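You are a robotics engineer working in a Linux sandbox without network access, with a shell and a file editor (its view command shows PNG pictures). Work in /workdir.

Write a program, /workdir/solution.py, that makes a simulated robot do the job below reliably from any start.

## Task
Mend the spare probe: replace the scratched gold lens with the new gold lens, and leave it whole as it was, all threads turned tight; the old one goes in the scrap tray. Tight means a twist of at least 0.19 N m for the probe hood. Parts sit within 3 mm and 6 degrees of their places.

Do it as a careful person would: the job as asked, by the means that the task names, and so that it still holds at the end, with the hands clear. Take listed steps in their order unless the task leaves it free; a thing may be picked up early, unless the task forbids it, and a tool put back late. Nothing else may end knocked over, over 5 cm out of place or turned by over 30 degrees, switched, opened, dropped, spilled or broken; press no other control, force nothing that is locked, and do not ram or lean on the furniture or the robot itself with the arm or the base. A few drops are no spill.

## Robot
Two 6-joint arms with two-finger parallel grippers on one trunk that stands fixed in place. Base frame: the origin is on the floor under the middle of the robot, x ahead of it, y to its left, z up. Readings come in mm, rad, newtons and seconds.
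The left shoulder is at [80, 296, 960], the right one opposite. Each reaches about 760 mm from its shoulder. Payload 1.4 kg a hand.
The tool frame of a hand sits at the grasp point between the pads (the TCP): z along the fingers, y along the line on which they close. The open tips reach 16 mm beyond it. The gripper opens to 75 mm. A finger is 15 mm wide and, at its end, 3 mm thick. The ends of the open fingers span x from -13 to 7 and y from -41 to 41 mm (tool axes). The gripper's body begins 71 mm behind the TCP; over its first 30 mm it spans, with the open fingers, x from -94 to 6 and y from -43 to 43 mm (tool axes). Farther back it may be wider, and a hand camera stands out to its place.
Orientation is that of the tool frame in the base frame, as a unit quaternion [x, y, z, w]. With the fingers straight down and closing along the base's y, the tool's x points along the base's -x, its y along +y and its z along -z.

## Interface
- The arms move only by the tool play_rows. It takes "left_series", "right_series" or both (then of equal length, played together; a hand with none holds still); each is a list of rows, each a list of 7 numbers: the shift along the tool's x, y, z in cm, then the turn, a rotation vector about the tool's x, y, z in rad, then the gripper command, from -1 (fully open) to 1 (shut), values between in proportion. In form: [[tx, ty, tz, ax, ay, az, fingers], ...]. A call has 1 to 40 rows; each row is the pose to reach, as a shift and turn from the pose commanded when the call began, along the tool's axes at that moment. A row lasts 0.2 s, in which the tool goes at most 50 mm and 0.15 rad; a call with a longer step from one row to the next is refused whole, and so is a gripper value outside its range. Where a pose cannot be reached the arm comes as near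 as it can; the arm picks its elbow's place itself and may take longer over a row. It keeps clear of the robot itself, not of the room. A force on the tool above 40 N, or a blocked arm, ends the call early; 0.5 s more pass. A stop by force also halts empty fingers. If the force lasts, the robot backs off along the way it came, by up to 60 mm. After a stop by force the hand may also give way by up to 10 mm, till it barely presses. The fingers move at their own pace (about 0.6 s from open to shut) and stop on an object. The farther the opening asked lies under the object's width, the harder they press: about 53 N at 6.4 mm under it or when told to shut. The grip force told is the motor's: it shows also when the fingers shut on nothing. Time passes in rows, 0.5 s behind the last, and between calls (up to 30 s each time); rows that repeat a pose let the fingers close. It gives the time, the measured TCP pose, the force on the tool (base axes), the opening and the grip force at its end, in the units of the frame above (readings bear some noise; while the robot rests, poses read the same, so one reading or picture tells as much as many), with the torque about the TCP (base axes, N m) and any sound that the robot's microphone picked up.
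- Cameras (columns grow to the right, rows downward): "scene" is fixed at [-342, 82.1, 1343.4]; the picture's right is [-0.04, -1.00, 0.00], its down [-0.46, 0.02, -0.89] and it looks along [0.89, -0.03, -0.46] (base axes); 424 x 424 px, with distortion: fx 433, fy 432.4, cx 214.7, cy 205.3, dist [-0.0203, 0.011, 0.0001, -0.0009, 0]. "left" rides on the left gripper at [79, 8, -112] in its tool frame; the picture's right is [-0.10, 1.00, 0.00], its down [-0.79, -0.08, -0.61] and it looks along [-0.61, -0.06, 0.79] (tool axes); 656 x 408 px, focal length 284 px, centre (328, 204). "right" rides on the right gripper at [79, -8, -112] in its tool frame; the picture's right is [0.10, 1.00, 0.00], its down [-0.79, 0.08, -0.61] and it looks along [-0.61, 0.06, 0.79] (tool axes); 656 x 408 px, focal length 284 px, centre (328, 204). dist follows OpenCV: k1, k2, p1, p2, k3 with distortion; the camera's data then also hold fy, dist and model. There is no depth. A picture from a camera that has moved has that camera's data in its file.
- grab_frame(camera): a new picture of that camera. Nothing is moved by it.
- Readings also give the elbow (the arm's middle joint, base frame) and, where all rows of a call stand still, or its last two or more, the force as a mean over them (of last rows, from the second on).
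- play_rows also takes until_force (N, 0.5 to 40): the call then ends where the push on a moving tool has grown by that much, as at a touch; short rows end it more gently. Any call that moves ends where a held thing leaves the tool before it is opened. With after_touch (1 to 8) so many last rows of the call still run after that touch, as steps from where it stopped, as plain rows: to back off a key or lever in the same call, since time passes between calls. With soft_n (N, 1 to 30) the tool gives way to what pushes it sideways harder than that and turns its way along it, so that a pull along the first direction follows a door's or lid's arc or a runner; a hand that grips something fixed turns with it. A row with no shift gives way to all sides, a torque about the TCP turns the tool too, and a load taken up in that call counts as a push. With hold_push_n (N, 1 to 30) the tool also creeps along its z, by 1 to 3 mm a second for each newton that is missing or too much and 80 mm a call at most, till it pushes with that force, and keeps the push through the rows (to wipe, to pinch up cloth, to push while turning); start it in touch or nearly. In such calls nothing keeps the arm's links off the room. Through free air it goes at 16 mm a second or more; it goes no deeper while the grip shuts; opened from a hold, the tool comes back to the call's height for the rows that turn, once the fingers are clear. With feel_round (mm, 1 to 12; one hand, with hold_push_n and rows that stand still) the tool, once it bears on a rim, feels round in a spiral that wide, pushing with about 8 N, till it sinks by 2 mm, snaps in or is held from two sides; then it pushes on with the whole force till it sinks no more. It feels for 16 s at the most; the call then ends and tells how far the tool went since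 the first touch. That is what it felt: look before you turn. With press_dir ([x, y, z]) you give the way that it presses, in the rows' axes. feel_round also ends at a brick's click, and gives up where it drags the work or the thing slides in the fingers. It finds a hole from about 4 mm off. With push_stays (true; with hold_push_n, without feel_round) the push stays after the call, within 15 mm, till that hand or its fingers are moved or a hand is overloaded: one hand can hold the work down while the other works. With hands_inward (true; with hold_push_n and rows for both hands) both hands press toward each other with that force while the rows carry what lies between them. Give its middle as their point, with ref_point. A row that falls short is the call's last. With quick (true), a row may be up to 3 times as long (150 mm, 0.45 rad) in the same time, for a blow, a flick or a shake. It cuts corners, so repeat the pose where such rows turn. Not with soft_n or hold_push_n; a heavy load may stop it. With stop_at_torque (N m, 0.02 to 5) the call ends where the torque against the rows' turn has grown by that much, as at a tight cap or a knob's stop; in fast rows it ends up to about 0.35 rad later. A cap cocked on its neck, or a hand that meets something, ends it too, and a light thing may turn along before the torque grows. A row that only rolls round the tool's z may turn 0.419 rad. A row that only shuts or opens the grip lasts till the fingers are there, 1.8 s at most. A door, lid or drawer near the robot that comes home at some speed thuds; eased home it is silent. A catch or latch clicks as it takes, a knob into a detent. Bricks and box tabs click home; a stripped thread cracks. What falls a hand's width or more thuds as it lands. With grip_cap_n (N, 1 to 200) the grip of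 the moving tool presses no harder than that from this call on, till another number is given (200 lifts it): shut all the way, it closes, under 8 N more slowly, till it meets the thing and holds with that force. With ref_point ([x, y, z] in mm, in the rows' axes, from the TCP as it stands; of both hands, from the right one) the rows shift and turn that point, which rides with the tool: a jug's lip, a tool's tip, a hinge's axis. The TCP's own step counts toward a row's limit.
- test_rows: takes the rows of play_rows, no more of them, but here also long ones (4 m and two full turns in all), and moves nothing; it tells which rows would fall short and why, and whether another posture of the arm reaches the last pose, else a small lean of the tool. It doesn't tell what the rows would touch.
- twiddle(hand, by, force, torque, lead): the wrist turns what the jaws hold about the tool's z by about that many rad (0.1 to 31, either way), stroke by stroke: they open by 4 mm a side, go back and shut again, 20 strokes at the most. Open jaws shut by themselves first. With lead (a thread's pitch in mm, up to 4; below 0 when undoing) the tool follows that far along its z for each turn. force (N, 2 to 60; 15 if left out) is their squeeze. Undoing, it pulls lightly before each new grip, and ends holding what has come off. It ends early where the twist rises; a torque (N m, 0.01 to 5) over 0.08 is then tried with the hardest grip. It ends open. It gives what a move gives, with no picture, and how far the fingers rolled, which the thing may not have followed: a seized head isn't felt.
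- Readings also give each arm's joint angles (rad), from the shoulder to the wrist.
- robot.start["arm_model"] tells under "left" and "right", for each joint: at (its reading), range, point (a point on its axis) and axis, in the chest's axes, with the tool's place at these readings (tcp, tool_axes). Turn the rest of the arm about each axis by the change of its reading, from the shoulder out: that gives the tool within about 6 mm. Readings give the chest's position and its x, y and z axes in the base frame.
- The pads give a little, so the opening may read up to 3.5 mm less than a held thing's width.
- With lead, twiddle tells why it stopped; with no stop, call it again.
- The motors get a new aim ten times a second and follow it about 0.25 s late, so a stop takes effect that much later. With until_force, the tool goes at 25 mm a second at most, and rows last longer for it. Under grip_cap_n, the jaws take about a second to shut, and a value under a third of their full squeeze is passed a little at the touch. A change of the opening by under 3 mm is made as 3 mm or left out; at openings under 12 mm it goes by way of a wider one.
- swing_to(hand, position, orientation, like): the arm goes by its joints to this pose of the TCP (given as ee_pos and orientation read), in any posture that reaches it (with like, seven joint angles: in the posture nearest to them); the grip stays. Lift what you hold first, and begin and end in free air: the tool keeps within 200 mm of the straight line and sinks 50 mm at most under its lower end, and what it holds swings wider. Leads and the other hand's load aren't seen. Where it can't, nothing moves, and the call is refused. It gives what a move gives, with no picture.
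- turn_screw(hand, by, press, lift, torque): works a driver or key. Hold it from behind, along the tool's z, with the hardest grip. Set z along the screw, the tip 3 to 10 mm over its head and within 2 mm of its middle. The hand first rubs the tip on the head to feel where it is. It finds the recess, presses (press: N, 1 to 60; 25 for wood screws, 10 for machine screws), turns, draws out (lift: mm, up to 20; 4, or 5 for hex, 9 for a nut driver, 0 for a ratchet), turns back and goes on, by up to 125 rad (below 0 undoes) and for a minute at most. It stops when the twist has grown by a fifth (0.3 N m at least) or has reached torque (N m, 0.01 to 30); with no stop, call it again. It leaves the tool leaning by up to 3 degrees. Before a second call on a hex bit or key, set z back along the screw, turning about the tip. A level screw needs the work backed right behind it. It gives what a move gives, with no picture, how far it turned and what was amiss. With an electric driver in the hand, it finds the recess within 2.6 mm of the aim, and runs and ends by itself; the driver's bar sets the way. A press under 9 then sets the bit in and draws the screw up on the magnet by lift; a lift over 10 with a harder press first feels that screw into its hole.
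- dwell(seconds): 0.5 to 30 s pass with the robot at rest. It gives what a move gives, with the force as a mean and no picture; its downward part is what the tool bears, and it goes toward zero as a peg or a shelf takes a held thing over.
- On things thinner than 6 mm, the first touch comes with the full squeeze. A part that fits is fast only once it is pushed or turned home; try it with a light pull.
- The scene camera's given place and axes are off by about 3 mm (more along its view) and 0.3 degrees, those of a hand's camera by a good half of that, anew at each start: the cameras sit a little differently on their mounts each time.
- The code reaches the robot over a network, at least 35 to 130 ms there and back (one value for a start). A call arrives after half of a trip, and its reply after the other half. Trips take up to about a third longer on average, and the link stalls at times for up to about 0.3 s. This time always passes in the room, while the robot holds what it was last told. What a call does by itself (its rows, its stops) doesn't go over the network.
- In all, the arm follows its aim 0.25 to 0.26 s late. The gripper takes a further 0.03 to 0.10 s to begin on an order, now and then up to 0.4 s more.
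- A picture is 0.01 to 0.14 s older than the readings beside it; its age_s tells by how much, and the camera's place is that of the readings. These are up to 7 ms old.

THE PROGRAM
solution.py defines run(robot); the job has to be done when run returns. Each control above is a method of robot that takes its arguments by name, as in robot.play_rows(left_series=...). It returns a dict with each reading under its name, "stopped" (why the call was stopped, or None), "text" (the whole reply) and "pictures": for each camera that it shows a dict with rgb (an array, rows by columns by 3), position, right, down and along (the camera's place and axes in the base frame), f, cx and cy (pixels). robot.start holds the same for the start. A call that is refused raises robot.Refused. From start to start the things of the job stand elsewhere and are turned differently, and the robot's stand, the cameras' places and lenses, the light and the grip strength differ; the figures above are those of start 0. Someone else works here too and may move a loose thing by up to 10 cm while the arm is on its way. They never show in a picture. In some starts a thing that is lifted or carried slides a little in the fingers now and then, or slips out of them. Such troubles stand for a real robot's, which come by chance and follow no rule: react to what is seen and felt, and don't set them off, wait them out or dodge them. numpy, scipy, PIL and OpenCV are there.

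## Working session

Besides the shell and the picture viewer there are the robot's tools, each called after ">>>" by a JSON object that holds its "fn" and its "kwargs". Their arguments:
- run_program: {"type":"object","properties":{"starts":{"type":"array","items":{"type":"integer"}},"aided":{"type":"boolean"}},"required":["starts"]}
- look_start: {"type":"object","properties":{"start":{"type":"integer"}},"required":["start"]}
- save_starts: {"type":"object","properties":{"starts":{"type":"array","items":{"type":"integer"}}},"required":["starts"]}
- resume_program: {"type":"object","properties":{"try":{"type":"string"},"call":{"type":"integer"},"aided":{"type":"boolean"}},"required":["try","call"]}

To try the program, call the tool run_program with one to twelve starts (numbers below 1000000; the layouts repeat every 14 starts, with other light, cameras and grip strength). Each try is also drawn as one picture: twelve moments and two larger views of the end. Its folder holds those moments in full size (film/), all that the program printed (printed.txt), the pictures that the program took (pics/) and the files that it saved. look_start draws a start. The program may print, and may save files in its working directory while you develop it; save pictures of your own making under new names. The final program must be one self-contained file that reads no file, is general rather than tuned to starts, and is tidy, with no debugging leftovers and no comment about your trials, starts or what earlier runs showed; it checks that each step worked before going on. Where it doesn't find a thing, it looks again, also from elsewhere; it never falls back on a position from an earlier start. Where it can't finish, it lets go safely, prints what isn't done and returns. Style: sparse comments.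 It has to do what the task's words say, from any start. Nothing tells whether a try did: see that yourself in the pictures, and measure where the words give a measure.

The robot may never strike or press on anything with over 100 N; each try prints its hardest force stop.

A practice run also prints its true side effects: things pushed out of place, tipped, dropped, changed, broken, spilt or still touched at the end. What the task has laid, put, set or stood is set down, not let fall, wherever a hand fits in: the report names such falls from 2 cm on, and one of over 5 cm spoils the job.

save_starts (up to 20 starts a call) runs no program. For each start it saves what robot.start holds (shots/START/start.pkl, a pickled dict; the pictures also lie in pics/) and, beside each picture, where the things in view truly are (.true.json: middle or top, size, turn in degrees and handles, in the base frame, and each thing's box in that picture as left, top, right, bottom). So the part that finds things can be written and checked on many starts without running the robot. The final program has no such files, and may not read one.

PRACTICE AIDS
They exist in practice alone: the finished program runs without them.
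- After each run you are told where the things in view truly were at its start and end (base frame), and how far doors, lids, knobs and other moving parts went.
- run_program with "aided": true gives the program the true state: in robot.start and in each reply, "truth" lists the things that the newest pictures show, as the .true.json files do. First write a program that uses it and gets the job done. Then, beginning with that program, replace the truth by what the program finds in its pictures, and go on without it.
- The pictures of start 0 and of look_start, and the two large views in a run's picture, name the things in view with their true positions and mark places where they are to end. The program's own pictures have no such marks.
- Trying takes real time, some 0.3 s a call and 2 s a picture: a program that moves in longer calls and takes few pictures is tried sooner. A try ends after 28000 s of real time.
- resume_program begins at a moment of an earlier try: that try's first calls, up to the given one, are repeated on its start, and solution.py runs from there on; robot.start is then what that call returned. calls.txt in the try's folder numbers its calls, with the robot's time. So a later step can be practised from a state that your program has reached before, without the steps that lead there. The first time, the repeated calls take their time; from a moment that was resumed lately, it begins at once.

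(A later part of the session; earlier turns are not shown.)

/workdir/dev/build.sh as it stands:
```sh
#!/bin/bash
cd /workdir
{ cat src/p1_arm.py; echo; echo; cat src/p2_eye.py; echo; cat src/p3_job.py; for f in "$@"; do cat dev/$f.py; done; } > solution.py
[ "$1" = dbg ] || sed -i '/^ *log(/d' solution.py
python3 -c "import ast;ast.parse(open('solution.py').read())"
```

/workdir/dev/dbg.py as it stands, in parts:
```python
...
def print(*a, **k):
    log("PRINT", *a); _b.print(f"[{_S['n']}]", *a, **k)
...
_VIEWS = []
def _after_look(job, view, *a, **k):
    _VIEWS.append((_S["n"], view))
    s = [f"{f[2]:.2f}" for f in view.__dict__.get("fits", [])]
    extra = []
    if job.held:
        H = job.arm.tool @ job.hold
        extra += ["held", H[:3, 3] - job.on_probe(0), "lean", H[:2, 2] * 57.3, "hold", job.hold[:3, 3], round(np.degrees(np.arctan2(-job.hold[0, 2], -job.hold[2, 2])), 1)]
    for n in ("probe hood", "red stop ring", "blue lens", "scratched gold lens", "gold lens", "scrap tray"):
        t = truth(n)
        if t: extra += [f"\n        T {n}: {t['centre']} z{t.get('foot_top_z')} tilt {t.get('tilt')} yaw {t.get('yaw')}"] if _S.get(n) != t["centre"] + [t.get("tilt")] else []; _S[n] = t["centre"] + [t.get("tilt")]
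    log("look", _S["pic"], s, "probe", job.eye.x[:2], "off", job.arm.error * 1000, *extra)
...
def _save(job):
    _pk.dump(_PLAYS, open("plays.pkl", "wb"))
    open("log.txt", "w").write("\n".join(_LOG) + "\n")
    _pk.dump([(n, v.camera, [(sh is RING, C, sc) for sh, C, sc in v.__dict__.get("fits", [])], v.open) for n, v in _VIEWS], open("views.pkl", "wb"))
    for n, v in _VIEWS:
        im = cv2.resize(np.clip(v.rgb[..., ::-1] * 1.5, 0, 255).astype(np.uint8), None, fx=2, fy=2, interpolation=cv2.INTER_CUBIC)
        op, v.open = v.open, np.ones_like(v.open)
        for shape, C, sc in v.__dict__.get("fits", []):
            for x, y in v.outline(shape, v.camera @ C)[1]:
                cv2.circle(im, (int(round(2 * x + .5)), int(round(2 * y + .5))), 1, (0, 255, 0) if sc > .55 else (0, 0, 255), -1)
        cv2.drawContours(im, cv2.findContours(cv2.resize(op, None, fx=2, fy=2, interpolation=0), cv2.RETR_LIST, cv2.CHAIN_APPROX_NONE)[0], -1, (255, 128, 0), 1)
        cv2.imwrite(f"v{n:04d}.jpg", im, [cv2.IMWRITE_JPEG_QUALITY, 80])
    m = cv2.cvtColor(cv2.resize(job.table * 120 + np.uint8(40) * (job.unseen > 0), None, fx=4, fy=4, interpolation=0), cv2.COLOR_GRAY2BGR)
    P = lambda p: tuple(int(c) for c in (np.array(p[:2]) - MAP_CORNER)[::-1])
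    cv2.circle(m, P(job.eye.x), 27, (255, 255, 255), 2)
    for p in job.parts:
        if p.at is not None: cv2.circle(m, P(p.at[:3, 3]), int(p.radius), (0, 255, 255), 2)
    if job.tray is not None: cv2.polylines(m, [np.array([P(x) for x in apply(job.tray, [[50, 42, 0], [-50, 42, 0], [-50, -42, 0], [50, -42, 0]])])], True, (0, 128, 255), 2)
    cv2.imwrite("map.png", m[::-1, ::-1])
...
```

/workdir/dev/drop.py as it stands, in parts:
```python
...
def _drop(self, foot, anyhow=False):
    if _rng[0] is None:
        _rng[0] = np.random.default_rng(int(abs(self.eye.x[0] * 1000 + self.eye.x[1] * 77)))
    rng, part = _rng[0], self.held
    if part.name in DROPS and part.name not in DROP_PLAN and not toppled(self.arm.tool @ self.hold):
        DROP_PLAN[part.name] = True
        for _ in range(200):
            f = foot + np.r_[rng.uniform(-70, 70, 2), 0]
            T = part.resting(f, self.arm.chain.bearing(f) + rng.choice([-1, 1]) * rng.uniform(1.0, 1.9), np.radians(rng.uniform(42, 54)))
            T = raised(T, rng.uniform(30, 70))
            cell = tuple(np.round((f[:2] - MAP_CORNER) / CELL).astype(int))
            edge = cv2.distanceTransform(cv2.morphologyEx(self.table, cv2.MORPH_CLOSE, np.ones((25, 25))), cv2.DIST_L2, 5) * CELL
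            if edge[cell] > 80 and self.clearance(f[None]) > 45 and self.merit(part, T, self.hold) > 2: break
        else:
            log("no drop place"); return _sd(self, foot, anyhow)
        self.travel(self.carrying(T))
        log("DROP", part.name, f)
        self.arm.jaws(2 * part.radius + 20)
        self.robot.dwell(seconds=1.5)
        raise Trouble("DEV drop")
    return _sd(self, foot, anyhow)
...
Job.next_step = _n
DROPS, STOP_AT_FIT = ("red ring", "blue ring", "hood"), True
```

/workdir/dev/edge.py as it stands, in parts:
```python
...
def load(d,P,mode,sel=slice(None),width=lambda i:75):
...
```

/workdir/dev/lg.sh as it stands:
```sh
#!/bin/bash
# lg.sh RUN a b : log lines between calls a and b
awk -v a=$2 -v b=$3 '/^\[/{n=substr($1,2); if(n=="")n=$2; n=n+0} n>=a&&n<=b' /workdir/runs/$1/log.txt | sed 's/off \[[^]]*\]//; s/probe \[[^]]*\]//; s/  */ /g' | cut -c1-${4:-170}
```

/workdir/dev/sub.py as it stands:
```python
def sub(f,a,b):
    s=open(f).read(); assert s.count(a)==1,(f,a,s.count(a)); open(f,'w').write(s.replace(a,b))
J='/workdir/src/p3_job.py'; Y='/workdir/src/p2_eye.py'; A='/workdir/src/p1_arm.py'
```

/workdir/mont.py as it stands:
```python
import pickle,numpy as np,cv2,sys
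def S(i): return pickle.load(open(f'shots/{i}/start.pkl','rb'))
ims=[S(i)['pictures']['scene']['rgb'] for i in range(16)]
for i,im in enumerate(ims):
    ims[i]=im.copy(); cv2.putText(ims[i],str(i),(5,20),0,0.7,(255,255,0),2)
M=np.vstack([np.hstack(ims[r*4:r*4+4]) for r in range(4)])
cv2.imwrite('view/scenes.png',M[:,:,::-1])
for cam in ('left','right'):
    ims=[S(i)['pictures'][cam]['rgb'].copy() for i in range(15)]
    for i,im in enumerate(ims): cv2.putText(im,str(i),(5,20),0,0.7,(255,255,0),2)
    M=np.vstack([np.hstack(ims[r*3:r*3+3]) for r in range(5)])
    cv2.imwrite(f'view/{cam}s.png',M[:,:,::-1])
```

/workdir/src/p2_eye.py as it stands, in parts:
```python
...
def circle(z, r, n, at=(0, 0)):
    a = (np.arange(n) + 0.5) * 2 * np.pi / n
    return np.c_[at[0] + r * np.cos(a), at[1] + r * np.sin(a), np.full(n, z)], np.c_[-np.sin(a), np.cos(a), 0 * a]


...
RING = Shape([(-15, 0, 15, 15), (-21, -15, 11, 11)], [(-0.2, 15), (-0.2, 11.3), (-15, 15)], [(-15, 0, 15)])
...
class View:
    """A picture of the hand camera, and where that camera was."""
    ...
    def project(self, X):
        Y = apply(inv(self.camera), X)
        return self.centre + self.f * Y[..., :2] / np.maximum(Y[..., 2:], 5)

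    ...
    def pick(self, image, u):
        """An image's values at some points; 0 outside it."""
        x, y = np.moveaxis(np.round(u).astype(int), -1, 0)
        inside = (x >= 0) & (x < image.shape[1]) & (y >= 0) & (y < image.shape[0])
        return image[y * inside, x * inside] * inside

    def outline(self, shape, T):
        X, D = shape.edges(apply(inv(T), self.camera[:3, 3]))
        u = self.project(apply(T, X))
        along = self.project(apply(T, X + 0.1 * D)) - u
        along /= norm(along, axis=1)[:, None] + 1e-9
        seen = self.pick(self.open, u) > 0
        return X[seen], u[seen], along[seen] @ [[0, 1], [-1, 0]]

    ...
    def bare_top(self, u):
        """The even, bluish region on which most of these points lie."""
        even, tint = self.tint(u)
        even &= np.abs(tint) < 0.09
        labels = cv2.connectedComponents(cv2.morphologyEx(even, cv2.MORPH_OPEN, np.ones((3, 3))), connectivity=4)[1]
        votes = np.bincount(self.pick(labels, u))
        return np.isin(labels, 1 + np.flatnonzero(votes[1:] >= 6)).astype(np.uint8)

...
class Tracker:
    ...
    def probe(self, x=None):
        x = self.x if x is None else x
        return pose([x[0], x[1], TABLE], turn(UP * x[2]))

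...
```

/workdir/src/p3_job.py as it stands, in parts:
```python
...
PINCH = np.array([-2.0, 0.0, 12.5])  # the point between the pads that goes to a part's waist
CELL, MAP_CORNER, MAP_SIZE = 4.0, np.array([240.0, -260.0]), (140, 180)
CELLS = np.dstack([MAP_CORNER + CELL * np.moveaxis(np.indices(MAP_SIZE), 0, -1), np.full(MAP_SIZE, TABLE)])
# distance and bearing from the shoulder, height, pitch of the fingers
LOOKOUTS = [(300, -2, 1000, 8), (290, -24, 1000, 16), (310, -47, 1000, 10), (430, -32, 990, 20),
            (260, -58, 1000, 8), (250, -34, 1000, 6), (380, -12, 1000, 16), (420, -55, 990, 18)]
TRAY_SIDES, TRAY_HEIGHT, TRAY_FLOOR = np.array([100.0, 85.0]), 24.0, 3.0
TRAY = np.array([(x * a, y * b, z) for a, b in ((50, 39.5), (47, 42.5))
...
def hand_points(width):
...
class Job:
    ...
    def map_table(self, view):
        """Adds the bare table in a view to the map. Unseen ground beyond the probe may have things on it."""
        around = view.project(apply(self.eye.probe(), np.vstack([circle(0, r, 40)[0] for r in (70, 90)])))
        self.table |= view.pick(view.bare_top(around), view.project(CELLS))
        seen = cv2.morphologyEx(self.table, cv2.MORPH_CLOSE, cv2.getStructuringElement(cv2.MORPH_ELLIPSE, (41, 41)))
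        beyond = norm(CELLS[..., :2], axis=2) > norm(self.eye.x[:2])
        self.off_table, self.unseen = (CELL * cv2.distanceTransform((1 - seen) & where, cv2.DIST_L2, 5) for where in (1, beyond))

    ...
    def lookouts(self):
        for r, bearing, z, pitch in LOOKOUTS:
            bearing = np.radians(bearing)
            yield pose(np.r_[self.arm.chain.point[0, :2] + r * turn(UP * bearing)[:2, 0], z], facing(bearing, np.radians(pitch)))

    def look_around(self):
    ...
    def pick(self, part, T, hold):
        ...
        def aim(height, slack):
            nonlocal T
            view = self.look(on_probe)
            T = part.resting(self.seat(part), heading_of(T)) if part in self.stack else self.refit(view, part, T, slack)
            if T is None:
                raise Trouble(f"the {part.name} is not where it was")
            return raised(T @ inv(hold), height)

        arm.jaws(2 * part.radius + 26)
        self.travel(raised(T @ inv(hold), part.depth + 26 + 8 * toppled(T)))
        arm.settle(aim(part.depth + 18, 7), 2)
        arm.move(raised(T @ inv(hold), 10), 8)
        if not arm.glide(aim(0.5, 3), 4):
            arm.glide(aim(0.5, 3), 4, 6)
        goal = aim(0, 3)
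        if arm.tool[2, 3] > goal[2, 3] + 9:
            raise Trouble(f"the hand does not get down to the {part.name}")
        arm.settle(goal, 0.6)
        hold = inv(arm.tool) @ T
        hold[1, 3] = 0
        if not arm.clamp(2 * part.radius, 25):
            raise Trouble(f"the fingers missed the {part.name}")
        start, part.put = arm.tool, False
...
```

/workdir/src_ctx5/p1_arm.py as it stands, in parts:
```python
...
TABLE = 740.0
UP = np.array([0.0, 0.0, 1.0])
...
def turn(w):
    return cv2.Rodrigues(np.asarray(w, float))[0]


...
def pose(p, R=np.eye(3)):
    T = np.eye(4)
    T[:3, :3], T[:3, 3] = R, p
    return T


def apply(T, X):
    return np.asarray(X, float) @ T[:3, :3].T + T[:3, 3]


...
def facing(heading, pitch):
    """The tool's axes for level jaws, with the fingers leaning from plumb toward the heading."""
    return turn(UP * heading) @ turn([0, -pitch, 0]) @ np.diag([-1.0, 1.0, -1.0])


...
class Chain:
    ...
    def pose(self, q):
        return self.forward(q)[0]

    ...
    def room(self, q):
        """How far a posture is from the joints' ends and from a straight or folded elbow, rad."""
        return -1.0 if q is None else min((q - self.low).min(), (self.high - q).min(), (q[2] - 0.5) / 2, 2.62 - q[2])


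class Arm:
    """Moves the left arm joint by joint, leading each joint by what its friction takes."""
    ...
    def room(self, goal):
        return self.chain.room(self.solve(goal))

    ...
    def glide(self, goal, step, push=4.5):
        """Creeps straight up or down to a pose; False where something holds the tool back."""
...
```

>>> {"fn": "run_program", "kwargs": {"starts": [212,213,214,215,216,217,218,219,220,221,222,223], "aided": true}}

```text
start 212: the simulator could not run this start; take another

start 213: the program ran to its end; ended at 941 s after 547 calls; force stops 0; side effects: none; picture: runs/031_start213/film.png
truly, at the start (base frame, mm): gold lens middle [543.0, -96.0, 750.0], turned 157.0 degrees; probe hood middle [442.0, 159.0, 837.0], turned -45.0 degrees; scrap tray top [482.0, 16.0, 743.0], turned 92.0 degrees; optical flat case middle [202.0, 385.0, 749.0], turned -47.0 degrees; brown mailer right lid wing middle [151.0, 592.0, 741.0], turned to 0.0 degrees (shut 90.0, open 0.0); brown mailer lid middle [81.0, 661.0, 741.0], turned to -0.0 degrees (shut 90.0, open 0.0); brown mailer back wall middle [23.0, 603.0, 741.0], turned to -0.0 degrees (shut 90.0, open 0.0); brown mailer tuck flap middle [136.0, 716.0, 741.0], turned to -0.0 degrees (shut 90.0, open 0.0); leaflet middle [237.0, 817.0, 873.0], turned -45.0 degrees; scrap tray middle [482.0, 16.0, 752.0], turned 92.0 degrees; brown mailer middle [-35.0, 544.0, 741.0], turned -45.0 degrees; leaflet middle [528.0, 306.0, 873.0], turned -47.0 degrees; brown mailer front wall middle [-94.0, 486.0, 741.0], turned to 0.0 degrees (shut 90.0, open 0.0)
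truly, at the end (base frame, mm): gold lens middle [442.0, 159.0, 819.0], turned 160.0 degrees; blue lens middle [442.0, 160.0, 834.0], turned -43.0 degrees; red stop ring middle [442.0, 160.0, 849.0], turned -45.0 degrees; probe hood middle [243.0, 277.0, 762.0], turned 173.0 degrees; scratched gold lens middle [485.0, 15.0, 754.0], turned -29.0 degrees; scrap tray top [482.0, 15.0, 743.0], turned 92.0 degrees; leaflet middle [528.0, 306.0, 873.0], turned -48.0 degrees; optical flat case middle [202.0, 385.0, 749.0], turned -47.0 degrees; scrap tray middle [482.0, 15.0, 752.0], turned 92.0 degrees; brown mailer right back ear middle [99.0, 525.0, 741.0], turned to 0.0 degrees (shut 90.0, open 0.0)
truly, parts that move: brown mailer right lid wing turns from 90 (shut) to 0 (open) degrees: 0 at the start, 0 to 0 on the way, 0 at the end; brown mailer lid turns from 90 (shut) to 0 (open) degrees: -0 at the start, -0 to -0 on the way, -0 at the end; brown mailer back wall turns from 90 (shut) to 0 (open) degrees: -0 at the start, -0 to -0 on the way, -0 at the end; brown mailer tuck flap turns from 90 (shut) to 0 (open) degrees: -0 at the start, -0 to -0 on the way, -0 at the end; brown mailer front wall turns from 90 (shut) to 0 (open) degrees: 0 at the start, 0 to 0 on the way, 0 at the end; brown mailer right back ear turns from 90 (shut) to 0 (open) degrees: 0 at the start, 0 to 0 on the way, 0 at the end
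[464] Mishap: it slipped out of the fingers.
[489] Mishap: the hood was not found.
[515] Mishap: the hood was not found.
[543] Mishap: the hood was not found.
[543] Stopped: the same step keeps failing. Not done: the hood is not on the probe; the hood is not checked as tight.

start 214: the program ran to its end; ended at 1291 s after 696 calls; force stops 0; side effects: none; picture: runs/031_start214/film.png
truly, at the start (base frame, mm): gold lens middle [531.0, 37.0, 750.0], turned 145.0 degrees; probe hood middle [477.0, 194.0, 837.0], turned -45.0 degrees; scrap tray top [619.0, 124.0, 743.0], turned -45.0 degrees; optical flat case middle [237.0, 421.0, 749.0], turned -47.0 degrees; brown mailer right front ear middle [19.0, 445.0, 741.0], turned to -0.0 degrees (shut 90.0, open 0.0); leaflet middle [631.0, 454.0, 873.0], turned -45.0 degrees
truly, at the end (base frame, mm): red stop ring middle [478.0, 194.0, 849.0], turned -46.0 degrees; probe hood middle [477.0, 194.0, 837.0], turned 133.0 degrees; scratched gold lens middle [620.0, 127.0, 754.0], turned -3.0 degrees; scrap tray top [619.0, 124.0, 743.0], turned -45.0 degrees; optical flat case middle [237.0, 421.0, 749.0], turned -47.0 degrees; leaflet middle [631.0, 454.0, 873.0], turned -45.0 degrees; scrap tray middle [619.0, 124.0, 752.0], turned -45.0 degrees
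truly, parts that move: brown mailer right front ear turns from 90 (shut) to 0 (open) degrees: -0 at the start, -0 to -0 on the way, -0 at the end; brown mailer right inner wall turns from 90 (shut) to 0 (open) degrees: 0 at the start, 0 to 0 on the way, 0 at the end
[456] Mishap: the hood is not where it was.
[491] Mishap: it slipped out of the fingers.

start 215: the program ran to its end; ended at 1198 s after 676 calls; force stops 0; side effects: none; picture: runs/031_start215/film.png
truly, at the start (base frame, mm): gold lens middle [413.0, -30.0, 750.0], turned 18.0 degrees; red stop ring middle [477.0, 124.0, 849.0], turned -45.0 degrees; probe hood middle [477.0, 124.0, 837.0], turned -45.0 degrees; scrap tray top [571.0, 61.0, 743.0], turned -84.0 degrees; sphere case middle [166.0, 279.0, 752.0], turned -47.0 degrees; optical flat case middle [237.0, 350.0, 749.0], turned -47.0 degrees; scrap tray middle [571.0, 61.0, 752.0], turned -84.0 degrees; brown mailer right inner wall middle [128.0, 381.0, 741.0], turned to 0.0 degrees (shut 90.0, open 0.0); leaflet middle [671.0, 282.0, 873.0], turned -58.0 degrees
truly, at the end (base frame, mm): red stop ring middle [477.0, 124.0, 849.0], turned -45.0 degrees; probe hood middle [477.0, 124.0, 837.0], turned 142.0 degrees; scratched gold lens middle [566.0, 61.0, 754.0], turned -94.0 degrees; scrap tray top [571.0, 61.0, 743.0], turned -84.0 degrees; optical flat case middle [237.0, 350.0, 749.0], turned -47.0 degrees; sphere case middle [166.0, 279.0, 752.0], turned -47.0 degrees; brown mailer right inner wall middle [128.0, 381.0, 741.0], turned to 0.0 degrees (shut 90.0, open 0.0); scrap tray middle [571.0, 61.0, 752.0], turned -84.0 degrees; leaflet middle [671.0, 282.0, 873.0], turned -58.0 degrees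; brown mailer right lid wing middle [186.0, 556.0, 741.0], turned to 0.0 degrees (shut 90.0, open 0.0)
truly, parts that move: brown mailer right inner wall turns from 90 (shut) to 0 (open) degrees: 0 at the start, 0 to 0 on the way, 0 at the end; brown mailer right lid wing turns from 90 (shut) to 0 (open) degrees: 0 at the start, 0 to 0 on the way, 0 at the end

start 216: the program ran to its end; ended at 1258 s after 685 calls; force stops 0; side effects: none; picture: runs/031_start216/film.png
truly, at the start (base frame, mm): gold lens middle [563.0, 77.0, 750.0], turned -58.0 degrees; red stop ring middle [513.0, 159.0, 849.0], turned -45.0 degrees; probe hood middle [513.0, 159.0, 837.0], turned -45.0 degrees; scrap tray top [514.0, -56.0, 743.0], turned -112.0 degrees; scrap tray middle [514.0, -56.0, 752.0], turned -112.0 degrees; optical flat case middle [272.0, 385.0, 749.0], turned -47.0 degrees; leaflet middle [620.0, 306.0, 873.0], turned -47.0 degrees
truly, at the end (base frame, mm): red stop ring middle [512.0, 159.0, 849.0], turned -45.0 degrees; probe hood middle [513.0, 159.0, 837.0], turned 141.0 degrees; scratched gold lens middle [519.0, -60.0, 754.0], turned -52.0 degrees; scrap tray top [514.0, -56.0, 743.0], turned -112.0 degrees; scrap tray middle [514.0, -56.0, 752.0], turned -112.0 degrees; optical flat case middle [272.0, 385.0, 749.0], turned -47.0 degrees; leaflet middle [620.0, 306.0, 873.0], turned -47.0 degrees; brown mailer right lid wing middle [221.0, 592.0, 741.0], turned to 0.0 degrees (shut 90.0, open 0.0)
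truly, parts that move: brown mailer right lid wing turns from 90 (shut) to 0 (open) degrees: 0 at the start, 0 to 0 on the way, 0 at the end
[304] Mishap: the hand does not get down to the new lens.

start 217: the program ran to its end; ended at 1134 s after 619 calls; force stops 0; side effects: none; picture: runs/031_start217/film.png
truly, at the start (base frame, mm): gold lens middle [576.0, 11.0, 750.0], turned -172.0 degrees; red stop ring middle [442.0, 159.0, 849.0], turned -45.0 degrees; probe hood middle [442.0, 159.0, 837.0], turned -45.0 degrees; scrap tray top [509.0, 81.0, 743.0], turned 147.0 degrees; leaflet middle [601.0, 392.0, 873.0], turned -46.0 degrees; scrap tray middle [509.0, 81.0, 752.0], turned 147.0 degrees
truly, at the end (base frame, mm): red stop ring middle [441.0, 159.0, 849.0], turned -45.0 degrees; probe hood middle [442.0, 159.0, 837.0], turned 137.0 degrees; scratched gold lens middle [511.0, 80.0, 754.0], turned -49.0 degrees; scrap tray top [509.0, 81.0, 743.0], turned 147.0 degrees; leaflet middle [601.0, 392.0, 873.0], turned -46.0 degrees; optical flat case middle [202.0, 385.0, 749.0], turned -47.0 degrees; scrap tray middle [509.0, 81.0, 752.0], turned 147.0 degrees

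start 218: the program ran to its end; ended at 1109 s after 626 calls; force stops 0; side effects: none; picture: runs/031_start218/film.png
truly, at the start (base frame, mm): gold lens middle [498.0, 64.0, 750.0], turned -98.0 degrees; red stop ring middle [407.0, 124.0, 849.0], turned -45.0 degrees; probe hood middle [407.0, 124.0, 837.0], turned -45.0 degrees; scrap tray top [384.0, -74.0, 743.0], turned -79.0 degrees; scrap tray middle [384.0, -74.0, 752.0], turned -79.0 degrees; leaflet middle [571.0, 369.0, 873.0], turned -47.0 degrees
truly, at the end (base frame, mm): red stop ring middle [407.0, 124.0, 849.0], turned -44.0 degrees; probe hood middle [407.0, 124.0, 837.0], turned 138.0 degrees; scratched gold lens middle [387.0, -76.0, 754.0], turned -7.0 degrees; scrap tray top [384.0, -74.0, 743.0], turned -79.0 degrees; scrap tray middle [384.0, -74.0, 752.0], turned -79.0 degrees; leaflet middle [571.0, 369.0, 873.0], turned -47.0 degrees; optical flat case middle [166.0, 350.0, 749.0], turned -47.0 degrees; brown mailer right lid wing middle [115.0, 556.0, 741.0], turned to 0.0 degrees (shut 90.0, open 0.0)
truly, parts that move: brown mailer right lid wing turns from 90 (shut) to 0 (open) degrees: 0 at the start, 0 to 0 on the way, 0 at the end

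start 219: the program ran to its end; ended at 1138 s after 648 calls; force stops 0; side effects: none; picture: runs/031_start219/film.png
truly, at the start (base frame, mm): gold lens middle [434.0, 3.0, 750.0], turned -13.0 degrees; probe hood middle [442.0, 159.0, 837.0], turned -45.0 degrees; scrap tray top [547.0, 127.0, 743.0], turned 57.0 degrees; leaflet middle [605.0, 387.0, 873.0], turned -50.0 degrees; scrap tray middle [547.0, 127.0, 752.0], turned 57.0 degrees
truly, at the end (base frame, mm): red stop ring middle [442.0, 159.0, 849.0], turned -45.0 degrees; probe hood middle [442.0, 159.0, 837.0], turned 140.0 degrees; scratched gold lens middle [552.0, 126.0, 754.0], turned -60.0 degrees; scrap tray top [547.0, 127.0, 743.0], turned 57.0 degrees; optical flat case middle [202.0, 385.0, 749.0], turned -47.0 degrees; leaflet middle [605.0, 387.0, 873.0], turned -50.0 degrees; scrap tray middle [547.0, 127.0, 752.0], turned 57.0 degrees; brown mailer right lid wing middle [151.0, 592.0, 741.0], turned to 0.0 degrees (shut 90.0, open 0.0)
truly, parts that move: brown mailer right lid wing turns from 90 (shut) to 0 (open) degrees: 0 at the start, 0 to 0 on the way, 0 at the end

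start 220: the simulator could not run this start; take another

start 221: the simulator could not run this start; take another

start 222: the program ran to its end; ended at 1217 s after 655 calls; force stops 0; side effects: none; picture: runs/031_start222/film.png
truly, at the start (base frame, mm): gold lens middle [471.0, 49.0, 750.0], turned -157.0 degrees; red stop ring middle [407.0, 124.0, 849.0], turned -45.0 degrees; probe hood middle [407.0, 124.0, 837.0], turned -45.0 degrees; scrap tray top [316.0, 54.0, 743.0], turned 8.0 degrees; scrap tray middle [316.0, 54.0, 752.0], turned 8.0 degrees; optical flat case middle [166.0, 350.0, 749.0], turned -47.0 degrees; leaflet middle [620.0, 294.0, 873.0], turned -52.0 degrees
truly, at the end (base frame, mm): red stop ring middle [407.0, 125.0, 849.0], turned -72.0 degrees; probe hood middle [407.0, 124.0, 837.0], turned 138.0 degrees; scratched gold lens middle [319.0, 51.0, 754.0], turned -106.0 degrees; scrap tray top [316.0, 54.0, 743.0], turned 8.0 degrees; leaflet middle [620.0, 294.0, 873.0], turned -52.0 degrees; optical flat case middle [166.0, 350.0, 749.0], turned -47.0 degrees; scrap tray middle [316.0, 54.0, 752.0], turned 8.0 degrees; brown mailer right back ear middle [64.0, 490.0, 741.0], turned to 0.0 degrees (shut 90.0, open 0.0); brown mailer right lid wing middle [115.0, 556.0, 741.0], turned to 0.0 degrees (shut 90.0, open 0.0)
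truly, parts that move: brown mailer right back ear turns from 90 (shut) to 0 (open) degrees: 0 at the start, 0 to 0 on the way, 0 at the end; brown mailer right lid wing turns from 90 (shut) to 0 (open) degrees: 0 at the start, 0 to 0 on the way, 0 at the end; brown mailer tuck flap turns from 90 (shut) to 0 (open) degrees: -0 at the start, -0 to -0 on the way, -0 at the end; brown mailer lid turns from 90 (shut) to 0 (open) degrees: -0 at the start, -0 to -0 on the way, -0 at the end; brown mailer back wall turns from 90 (shut) to 0 (open) degrees: -0 at the start, -0 to -0 on the way, -0 at the end
[387] Mishap: the red ring is not where it was.

start 223: the simulator could not run this start; take another
```

```bash
cd /workdir; ls -d runs/031*; ls runs/031_start212 2>/dev/null | head; df -h /workdir | tail -1; du -sh runs; free -g | head -2; dev/lg.sh 031_start213 455 492 150 | grep -v "check_probe\|T [bgrs]"
```

```text
runs/031_start212
runs/031_start213
runs/031_start214
runs/031_start215
runs/031_start216
runs/031_start217
runs/031_start218
runs/031_start219
runs/031_start220
runs/031_start221
runs/031_start222
runs/031_start223
pics
printed.txt
solution.py
/dev/vda        252G  5.9G   76G   8% /
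4.3G	runs
               total        used        free      shared  buff/cache   available
Mem:               3           0           3           0           0           3
[ 458 769.9] look 63 [] 
[ 458 769.9] refit hood 0.84 col [371.2 89.7 804.5] (array([371.7, 89.8, 805.1]), array([0., 0., 1.]))
[ 462 775.3] look 64 ['0.82', '0.83'] held [-79.7 -70.3 87.6] lean [ 0.7 -0.4] hold [-10.8 0.3 -19.4] 16.2 
 T probe hood: [360.0, 90.0, 794.0] z[761.0, 827.0] tilt 1 yaw 121.0
[ 462 775.3] >> insert
[ 463 778.1] STOP play_rows stopped in row 10 (left hand): the held thing left the tool; the commanded pose is now the measured one | t: 778.1 left_ee
[ 464 780.2] PRINT Mishap: it slipped out of the fingers.
[ 464 780.2] >> let_go
[ 466 783.7] >> locate hood [363.6 96.6 877. ]
[ 467 783.7] look 65 ['0.77'] 
 T probe hood: [243.0, 277.0, 762.0] z[737.0, 787.0] tilt 90 yaw 173.0
[ 467 783.7] cands hood
[ 470 788.9] look 66 ['0.80'] 
[ 470 788.9] cands hood
[ 472 791.9] look 67 ['0.76'] 
[ 472 791.9] cands hood
[ 474 794.9] look 68 ['0.76'] 
[ 474 794.9] cands hood
[ 476 798.6] look 69 ['0.97'] 
[ 476 798.6] cands hood
[ 478 803.2] look 70 ['0.75'] 
[ 478 803.2] cands hood
[ 480 806.2] look 71 ['0.69'] 
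[ 480 806.2] cands hood
[ 482 810.1] look 72 ['0.83'] 
[ 482 810.1] cands hood
[ 484 815.5] look 73 ['0.00'] 
[ 484 815.5] cands hood [574.2 95.6 740. ]
[ 487 821.5] look 74 ['0.80'] 
[ 487 821.5] cands hood
[ 489 823.8] look 75 ['0.77'] 
[ 489 823.8] cands hood
[ 489 823.8] identified hood [574.2 95.6 740. ] None
[ 489 823.8] PRINT Mishap: the hood was not found.
[ 489 823.8] >> let_go
[ 492 828.4] >> locate hood [537.4 81.6 838.4]
```

```bash
cd /workdir; cat dev/mont.py; ls runs/031_start213/v04[6-8]*; dev/lg.sh 031_start216 290 305 170
```

```text
import sys,glob,cv2,numpy as np,os
def mont(files,out,cols=3,crop=None,scale=1.0,gain=1.5):
    ims=[]
    for f in files:
        im=cv2.imread(f) if isinstance(f,str) else f
        if crop: im=im[crop[1]:crop[3],crop[0]:crop[2]]
        im=cv2.resize(im,None,fx=scale,fy=scale,interpolation=cv2.INTER_CUBIC if scale>1 else cv2.INTER_AREA)
        im=np.clip(im.astype(np.float32)*gain,0,255).astype(np.uint8)
        if isinstance(f,str): cv2.putText(im,os.path.basename(f)[:-4],(3,14),0,0.45,(0,255,255),1)
        ims.append(im)
    h=max(i.shape[0] for i in ims); w=max(i.shape[1] for i in ims)
    ims=[cv2.copyMakeBorder(i,0,h-i.shape[0],0,w-i.shape[1],0) for i in ims]
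    while len(ims)%cols: ims.append(np.zeros_like(ims[0]))
    cv2.imwrite(out,np.vstack([np.hstack(ims[i:i+cols]) for i in range(0,len(ims),cols)]))
if __name__=='__main__':
    import argparse
    p=argparse.ArgumentParser(); p.add_argument('files',nargs='+'); p.add_argument('-o',default='/workdir/view/m.png'); p.add_argument('-c',type=int,default=3)
    p.add_argument('--crop',type=int,nargs=4); p.add_argument('-s',type=float,default=1); p.add_argument('-g',type=float,default=1.5)
    a=p.parse_args(); mont(a.files,a.o,a.c,a.crop,a.s,a.g)
runs/031_start213/v0462.jpg
runs/031_start213/v0467.jpg
runs/031_start213/v0470.jpg
runs/031_start213/v0472.jpg
runs/031_start213/v0474.jpg
runs/031_start213/v0476.jpg
runs/031_start213/v0478.jpg
runs/031_start213/v0480.jpg
runs/031_start213/v0482.jpg
runs/031_start213/v0484.jpg
runs/031_start213/v0487.jpg
runs/031_start213/v0489.jpg
[ 293 550.3] look 35 [] 
[ 293 550.3] refit new lens 0.98 col 0.61 [568. 93.3 758.3] (array([568.5, 91.8, 761.5]), array([0., 0., 1.]))
[ 296 553.9] look 36 [] 
[ 296 553.9] refit new lens 0.98 col 0.61 [568.5 91.8 761.5] (array([567. , 90.9, 759.9]), array([0., 0., 1.]))
[ 300 559.1] look 37 [] 
[ 300 559.1] refit new lens 0.95 col 0.6 [567. 90.9 759.9] (array([567.7, 90.3, 759.6]), array([0., 0., 1.]))
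[ 304 564.2] look 38 [] 
[ 304 564.2] refit new lens 0.9 col 0.6 [567.7 90.3 759.6] (array([568.4, 91.6, 759.1]), array([0., 0., 1.]))
[ 304 564.2] PRINT Mishap: the hand does not get down to the new lens.
[ 304 564.2] >> let_go
```

```bash
cd /workdir; cat runs/031_start212/printed.txt | head -5; for s in 212 220 221 223; do ls runs/031_start$s/pics | tail -1; done; python3 dev/mont.py runs/031_start213/v04{67,70,72,74,76,78,80,82,84}.jpg -s 0.42 -g 1; python3 - <<'EOF'
import pickle,numpy as np
np.set_printoptions(precision=1,suppress=True,linewidth=200)
P=pickle.load(open('/workdir/runs/031_start216/plays.pkl','rb'))
for p in P:
    if 293<p['n']<=304: print(p['n'],p['who'][0],p['tool'],'dq',(p['q']-p['q0'])*1000,'lead',(p['aims'][-1]-p['q'])*1000,np.array(p['F']))
EOF
```

```text
573_left.png
541_left.png
554_left.png
538_left.png
294 creep [562.9  94.5 798.5] dq [  2.4   1.8   5.2 -24.7  -9.1  -2. ] lead [ -1.   10.5   6.4 -17.1 -20.7 -11.1] [ 0.7 -0.2  1.2]
295 follow [562.7  94.4 784.6] dq [  1.1  15.7  25.7 -41.3   2.4  -0.1] lead [  2.1  28.7  18.5 -24.3  -8.3  -3.5] [0.1 0.1 1.4]
297 creep [562.3  93.8 784.3] dq [-1.   0.7 -0.3  0.4 -7.4  0.1] lead [  2.4  16.   11.8 -19.3 -21.  -12.7] [-3.5  1.3  0. ]
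298 creep [561.9  94.  782.7] dq [-0.4  3.4 -0.3 -0.3 -2.9 -7.1] lead [  1.8  19.9  11.9 -22.2 -22.5  -8.8] [-3.7  1.8  0.9]
299 creep [561.2  92.7 781.8] dq [ 1.7  1.8 -0.3 -0.2 -1.9  6. ] lead [ -0.3  24.5  11.9 -26.8 -23.6   8.6] [-3.6  0.9  1.3]
301 creep [561.1  93.4 780.8] dq [-0.1  1.3  1.  -0.7  3.  -2. ] lead [  1.5  15.8  10.6 -24.   17.5   2.1] [-1.6  1.1  0.1]
302 creep [562.9  91.1 781.1] dq [ 0.8  0.9 -1.2 -9.6 -5.2  3.1] lead [  0.6  21.7  12.8 -24.3 -16.7   9.5] [-0.8  0.3  1.8]
303 creep [563.3  92.9 780.7] dq [-1.6 -0.   1.5 -0.6  4.9 -3. ] lead [  2.9  28.8  10.1 -10.2  17.7  -9. ] [-0.8  0.   1.7]
```

View /workdir/view/m.png

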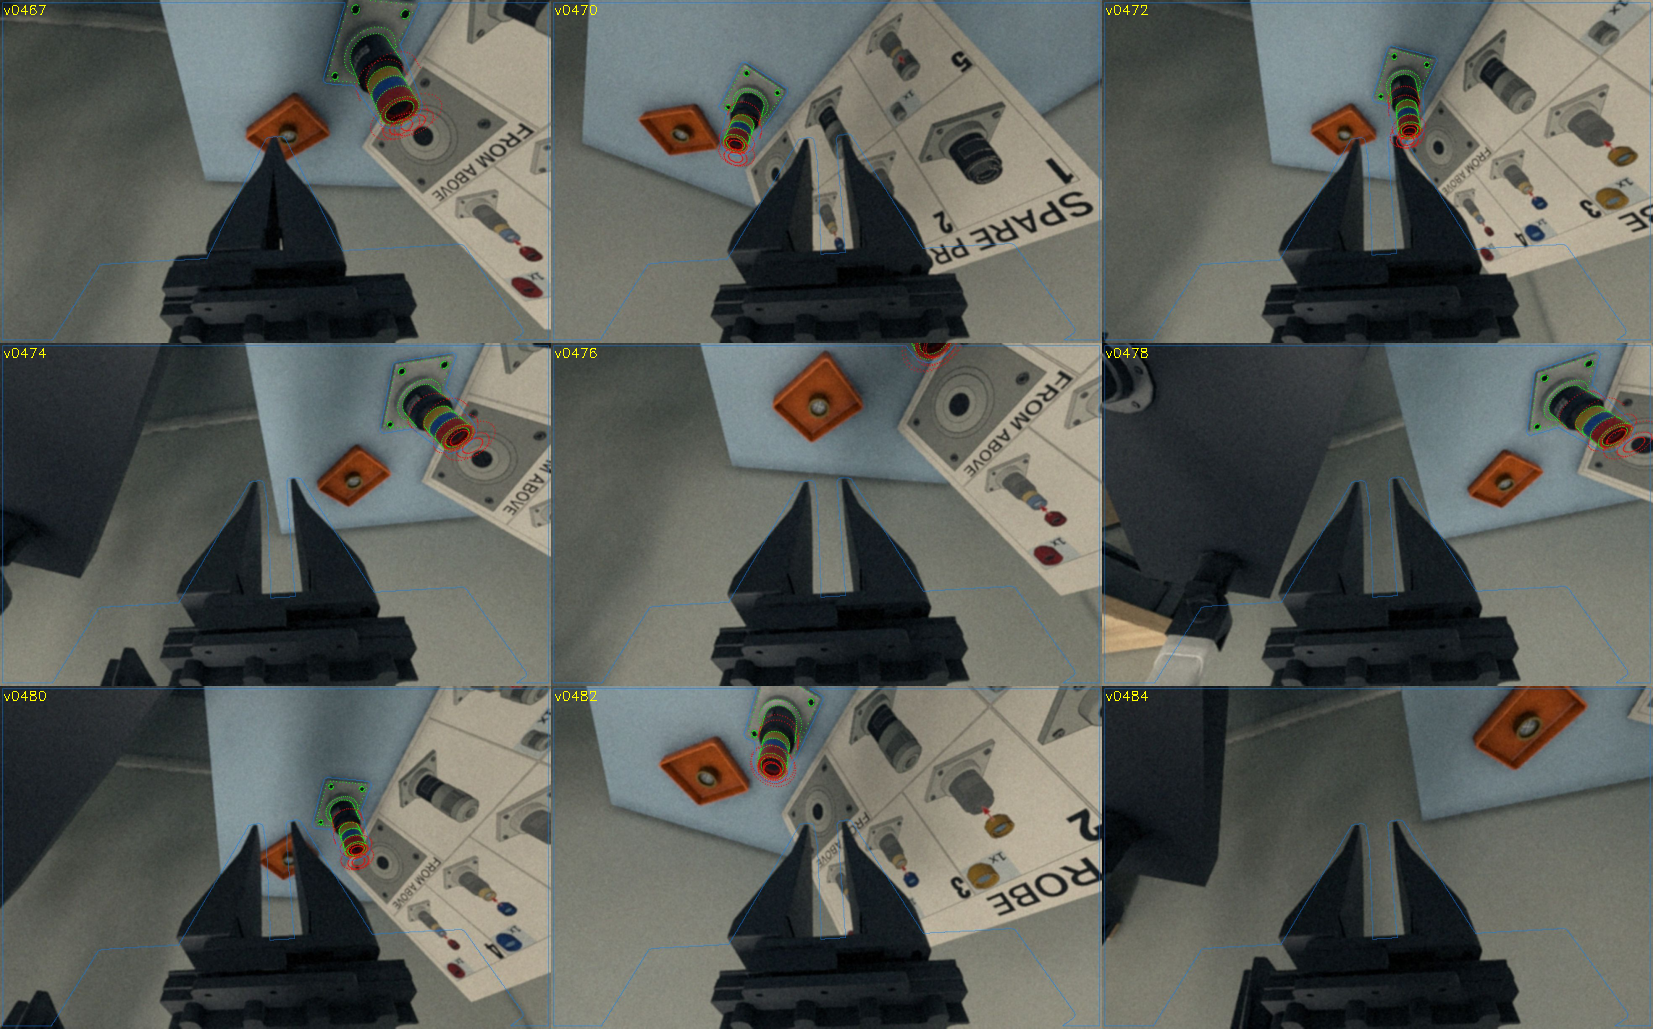

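```bash
cd /workdir; dmesg 2>/dev/null | grep -i "oom\|killed" | tail -5; nproc; python3 - <<'EOF'
import pickle,numpy as np,glob
np.set_printoptions(precision=1,suppress=True,linewidth=200)
E={j:[] for j in range(6)}
for f in glob.glob('/workdir/runs/031_*/plays.pkl')+glob.glob('/workdir/runs/028_*/plays.pkl'):
    P=pickle.load(open(f,'rb'))
    for i,p in enumerate(P[:-6]):
        if p['who'][:2]!=['follow','move']: continue
        dq=p['q']-p['q0']; lag=p['aims'][-1]-p['q']
        for j in range(6):
            if abs(dq[j])<0.006: continue
            s=np.sign(dq[j])
            for r in P[i+1:i+6]:
                if r['who'][0]!='creep': break
                m=(r['q']-r['q0'])[j]*s
                if m<-0.0015: break
                if m>0.002:
                    need=(r['aims'][-1]-r['q'])[j]*s
                    E[j].append((lag[j]*s-need,p['lead'][int(s>0),j]*s-need)); break
for j in range(6):
    e=np.array(E[j])*1000
    if len(e): print(j,len(e),'lag after move: mean',e[:,0].mean().round(1),'rms',np.sqrt((e[:,0]**2).mean()).round(1),'max',np.abs(e[:,0]).max().round(),'| learned: mean',e[:,1].mean().round(1),'rms',np.sqrt((e[:,1]**2).mean()).round(1),'max',np.abs(e[:,1]).max().round())
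EOF
cat dev/lib.py | head -30
```

```text
2
0 3 lag after move: mean -1.7 rms 2.0 max 3.0 | learned: mean -0.8 rms 1.1 max 2.0
1 183 lag after move: mean 0.7 rms 3.6 max 23.0 | learned: mean 0.1 rms 4.6 max 25.0
2 125 lag after move: mean 0.9 rms 7.9 max 31.0 | learned: mean 0.6 rms 8.1 max 30.0
3 231 lag after move: mean 2.7 rms 7.8 max 56.0 | learned: mean -1.5 rms 7.4 max 55.0
4 6 lag after move: mean 4.5 rms 5.0 max 9.0 | learned: mean 3.8 rms 4.8 max 8.0
5 2 lag after move: mean -1.4 rms 1.5 max 2.0 | learned: mean -2.4 rms 3.8 max 5.0
import pickle,glob,json,sys,os
def log(*a): pass
exec(open('/workdir/src/p1_arm.py').read()); exec(open('/workdir/src/p2_eye.py').read()); exec(open('/workdir/src/p3_job.py').read())
np.set_printoptions(precision=2,suppress=True,linewidth=200)
def load_views(run):
    V=pickle.load(open(f'{run}/views.pkl','rb'))
    pics=sorted(glob.glob(f'{run}/pics/*_left.png'))[1:]
    out=[]
    for (n,cam,fits,op),f in zip(V,pics):
        v=View.__new__(View); rgb=cv2.imread(f)[...,::-1]
        v.rgb=cv2.GaussianBlur(rgb.astype(np.float32),(0,0),0.6); j=json.load(open(f[:-4]+'.json')) if os.path.exists(f[:-4]+'.json') else {}
        v.f=j.get('f',284.); v.centre=np.array([j.get('cx',328.),j.get('cy',204.)]); v.camera=cam; v.open=op
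        v.frame=cv2.erode(np.ones(rgb.shape[:2],np.uint8),np.ones((7,7)),borderValue=0); v.fits=fits; v.n=n; v.file=f
        out.append(v)
    return out
```

```bash
cd /workdir; cat > /tmp/p.py <<'EOF'
exec(open('/workdir/dev/sub.py').read())
sub(J,"""        if not arm.glide(aim(0.5, 3), 4):
            arm.glide(aim(0.5, 3), 4, 6)
""","""        arm.glide(aim(0.5, 3), 4, 10)
""")
D='/workdir/dev/dbg.py'
s=open(D).read()
a=s.index('    _pk.dump([(n, v.camera'); b=s.index('    m = cv2.cvtColor(cv2.resize(job.table')
s=s[:a]+'    _flush(0); _pk.dump(_KEPT, open("views.pkl", "wb"))\n'+s[b:]
s=s.replace('def _after_look(job, view, *a, **k):\n','''_KEPT = []
def _flush(keep):
    while len(_VIEWS) > keep:
        n, v = _VIEWS.pop(0)
        _KEPT.append((n, v.camera, [(sh is RING, C, sc) for sh, C, sc in v.__dict__.get("fits", [])], v.open.copy()))
        im = cv2.resize(np.clip(v.rgb[..., ::-1] * 1.5, 0, 255).astype(np.uint8), None, fx=2, fy=2, interpolation=cv2.INTER_CUBIC)
        op, v.open = v.open, np.ones_like(v.open)
        for shape, C, sc in v.__dict__.get("fits", [])[:12]:
            for x, y in v.outline(shape, v.camera @ C)[1]:
                cv2.circle(im, (int(round(2 * x + .5)), int(round(2 * y + .5))), 1, (0, 255, 0) if sc > .55 else (0, 0, 255), -1)
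        v.open = op
        cv2.drawContours(im, cv2.findContours(cv2.resize(op, None, fx=2, fy=2, interpolation=0), cv2.RETR_LIST, cv2.CHAIN_APPROX_NONE)[0], -1, (255, 128, 0), 1)
        cv2.imwrite(f"v{n:04d}.jpg", im, [cv2.IMWRITE_JPEG_QUALITY, 80])
def _after_look(job, view, *a, **k):
    _flush(8)
''')
open(D,'w').write(s)
EOF
python3 /tmp/p.py
cat > dev/t_cover.py <<'EOF'
exec(open('/workdir/dev/lib.py').read())
st=pickle.load(open('/workdir/shots/0/start.pkl','rb'))
class R: start=st
arm=Arm(R); arm.error=np.zeros(6)
pic=st['pictures']['left']; v0=View(pic,arm); mount=v0.mount
G=np.dstack(np.meshgrid(np.arange(100,800,10.),np.arange(-250,560,10.),indexing='ij')); G=np.dstack([G,np.full(G.shape[:2],760.)])
def seen(goal):
    class A: q=arm.q; reading=goal; width=20
    C=goal@mount
    v=View(dict(pic,position=C[:3,3],right=C[:3,0],down=C[:3,1],along=C[:3,2]),A)
    m=cv2.erode(v.open,np.ones((31,31)),borderValue=0)
    return (v.pick(m,v.project(G))>0)&(norm(G-C[:3,3],axis=2)<520)
def lo(r,b,z,p,s=0):
    b=np.radians(b); return pose(np.r_[arm.chain.point[0,:2]+r*turn(UP*b)[:2,0],z],facing(b+np.radians(s),np.radians(p)))
if __name__=='__main__':
    print(arm.chain.low,arm.chain.high)
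    base=sum(seen(lo(*l)).astype(int) for l in LOOKOUTS[:8])
    sh=arm.chain.point[0,:2]; d=norm(G[...,:2]-sh,axis=2)
    want=(d>130)&(d<640)&(G[...,0]>170)&(G[...,0]+G[...,1]>300)&(G[...,0]+G[...,1]<760)&(G[...,1]<500)
    cands=[]
    for l in itertools.product((230,270,310,350),(-45,-30,-15,0,15,30),(1000,),(-20,-8,4),(-100,-70,0,70,100)):
        g=lo(*l)
        if arm.room(g)>0.1 and apply(g,hand_points(20))[:,0].min()>160: cands.append((l,seen(g)))
    cov=base>0
    print('uncovered',(want&~cov).sum(),'of',want.sum())
    for k in range(3):
        l,s=max(cands,key=lambda c:(c[1]&want&~cov).sum()); cov=cov|s; print(l,'room',round(arm.room(lo(*l)),2),'left',(want&~cov).sum())
    for i in range(G.shape[0]-1,-1,-3): print(f'{G[i,0,0]:4.0f}',''.join((str(base[i,j]) if base[i,j] else '+' if cov[i,j] else '.') if want[i,j] else ' ' for j in range(G.shape[1]-1,-1,-2)))
EOF
python3 dev/t_cover.py
```

```text
[-2.58 -1.54  0.03 -1.54  0.03 -2.06] [3.02 2.06 3.05 1.54 3.11 2.06]
uncovered 467 of 1795
(270, -30, 1000, 4, 70) room 0.16 left 60
(230, -15, 1000, -20, 100) room 0.14 left 0
(230, -45, 1000, -20, 100) room 0.14 left 0
 790                                          
 760                                          
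 730                                          
 700                                          
 670                                          
 640                       11233              
 610                      12233333            
 580                    5444454443331         
 550                   4555445554443322       
 520                 4556565556654433322      
 490                5666666665566654433222    
 460              33446666655666776554332     
 430             3333345566555566666544       
 400           22223333455544555556644        
 370          1112222333455544444465          
 340        +++++++2222244555554454           
 310       +++++++++1111122444555             
 280     +++++++++++++1111223444              
 250    ++++++++++++++++111222                
 220    ++++++++++++++++++122                 
 190    +++++++++++++++++++                   
 160                                          
 130                                          
 100                                          
```

```bash
cd /workdir; cat > /tmp/p.py <<'EOF'
exec(open('/workdir/dev/sub.py').read())
sub(J,"""# distance and bearing from the shoulder, height, pitch of the fingers
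LOOKOUTS = [(300, -2, 1000, 8), (290, -24, 1000, 16), (310, -47, 1000, 10), (430, -32, 990, 20),
            (260, -58, 1000, 8), (250, -34, 1000, 6), (380, -12, 1000, 16), (420, -55, 990, 18)]
""","""# distance and bearing from the shoulder, height, heading and pitch of the fingers
LOOKOUTS = [(300, -2, 1000, -2, 8), (290, -24, 1000, -24, 16), (310, -47, 1000, -47, 10), (430, -32, 990, -32, 20),
            (260, -58, 1000, -58, 8), (250, -34, 1000, -34, 6), (270, -30, 1000, 40, 4), (230, -15, 1000, 85, -20),
            (380, -12, 1000, -12, 16), (420, -55, 990, -55, 18)]
""")
sub(J,"""        for r, bearing, z, pitch in LOOKOUTS:
            bearing = np.radians(bearing)
            yield pose(np.r_[self.arm.chain.point[0, :2] + r * turn(UP * bearing)[:2, 0], z], facing(bearing, np.radians(pitch)))
""","""        for r, bearing, z, *angles in LOOKOUTS:
            place = self.arm.chain.point[0, :2] + r * turn(UP * np.radians(bearing))[:2, 0]
            yield pose(np.r_[place, z], facing(*np.radians(angles)))
""")
sub(J,"np.array([240.0, -260.0]), (140, 180)","np.array([156.0, -260.0]), (161, 190)")
sub(J,"""        around = view.project(apply(self.eye.probe(), np.vstack([circle(0, r, 40)[0] for r in (70, 90)])))
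        self.table |= view.pick(view.bare_top(around), view.project(CELLS))
""","""        around = apply(self.eye.probe(), np.vstack([circle(0, r, 40)[0] for r in (70, 90)]))
        sure = view.project(np.vstack([around, CELLS[self.table > 0][::23]]))
        self.table |= view.pick(view.bare_top(sure), view.project(CELLS))
""")
s=open('/workdir/dev/drop.py').read()
s=s.replace("f = foot + np.r_[rng.uniform(-70, 70, 2), 0]","f = np.r_[rng.uniform(235, 320), rng.uniform(190, 300), TABLE]").replace("range(200)","range(1500)")
s=s.replace("edge[cell] > 80 and self.clearance","self.clearance").replace("> 2: break","> -2: break").replace("rng.uniform(30, 70)","rng.uniform(25, 40)").replace("rng.uniform(1.0, 1.9)","rng.uniform(0.6, 1.9)")
s=s.replace('("red ring", "blue ring", "hood")','("red ring", "hood")')
open('/workdir/dev/dropnear.py','w').write(s)
EOF
python3 /tmp/p.py; dev/build.sh dbg dropnear
```

```text
(no output)
```

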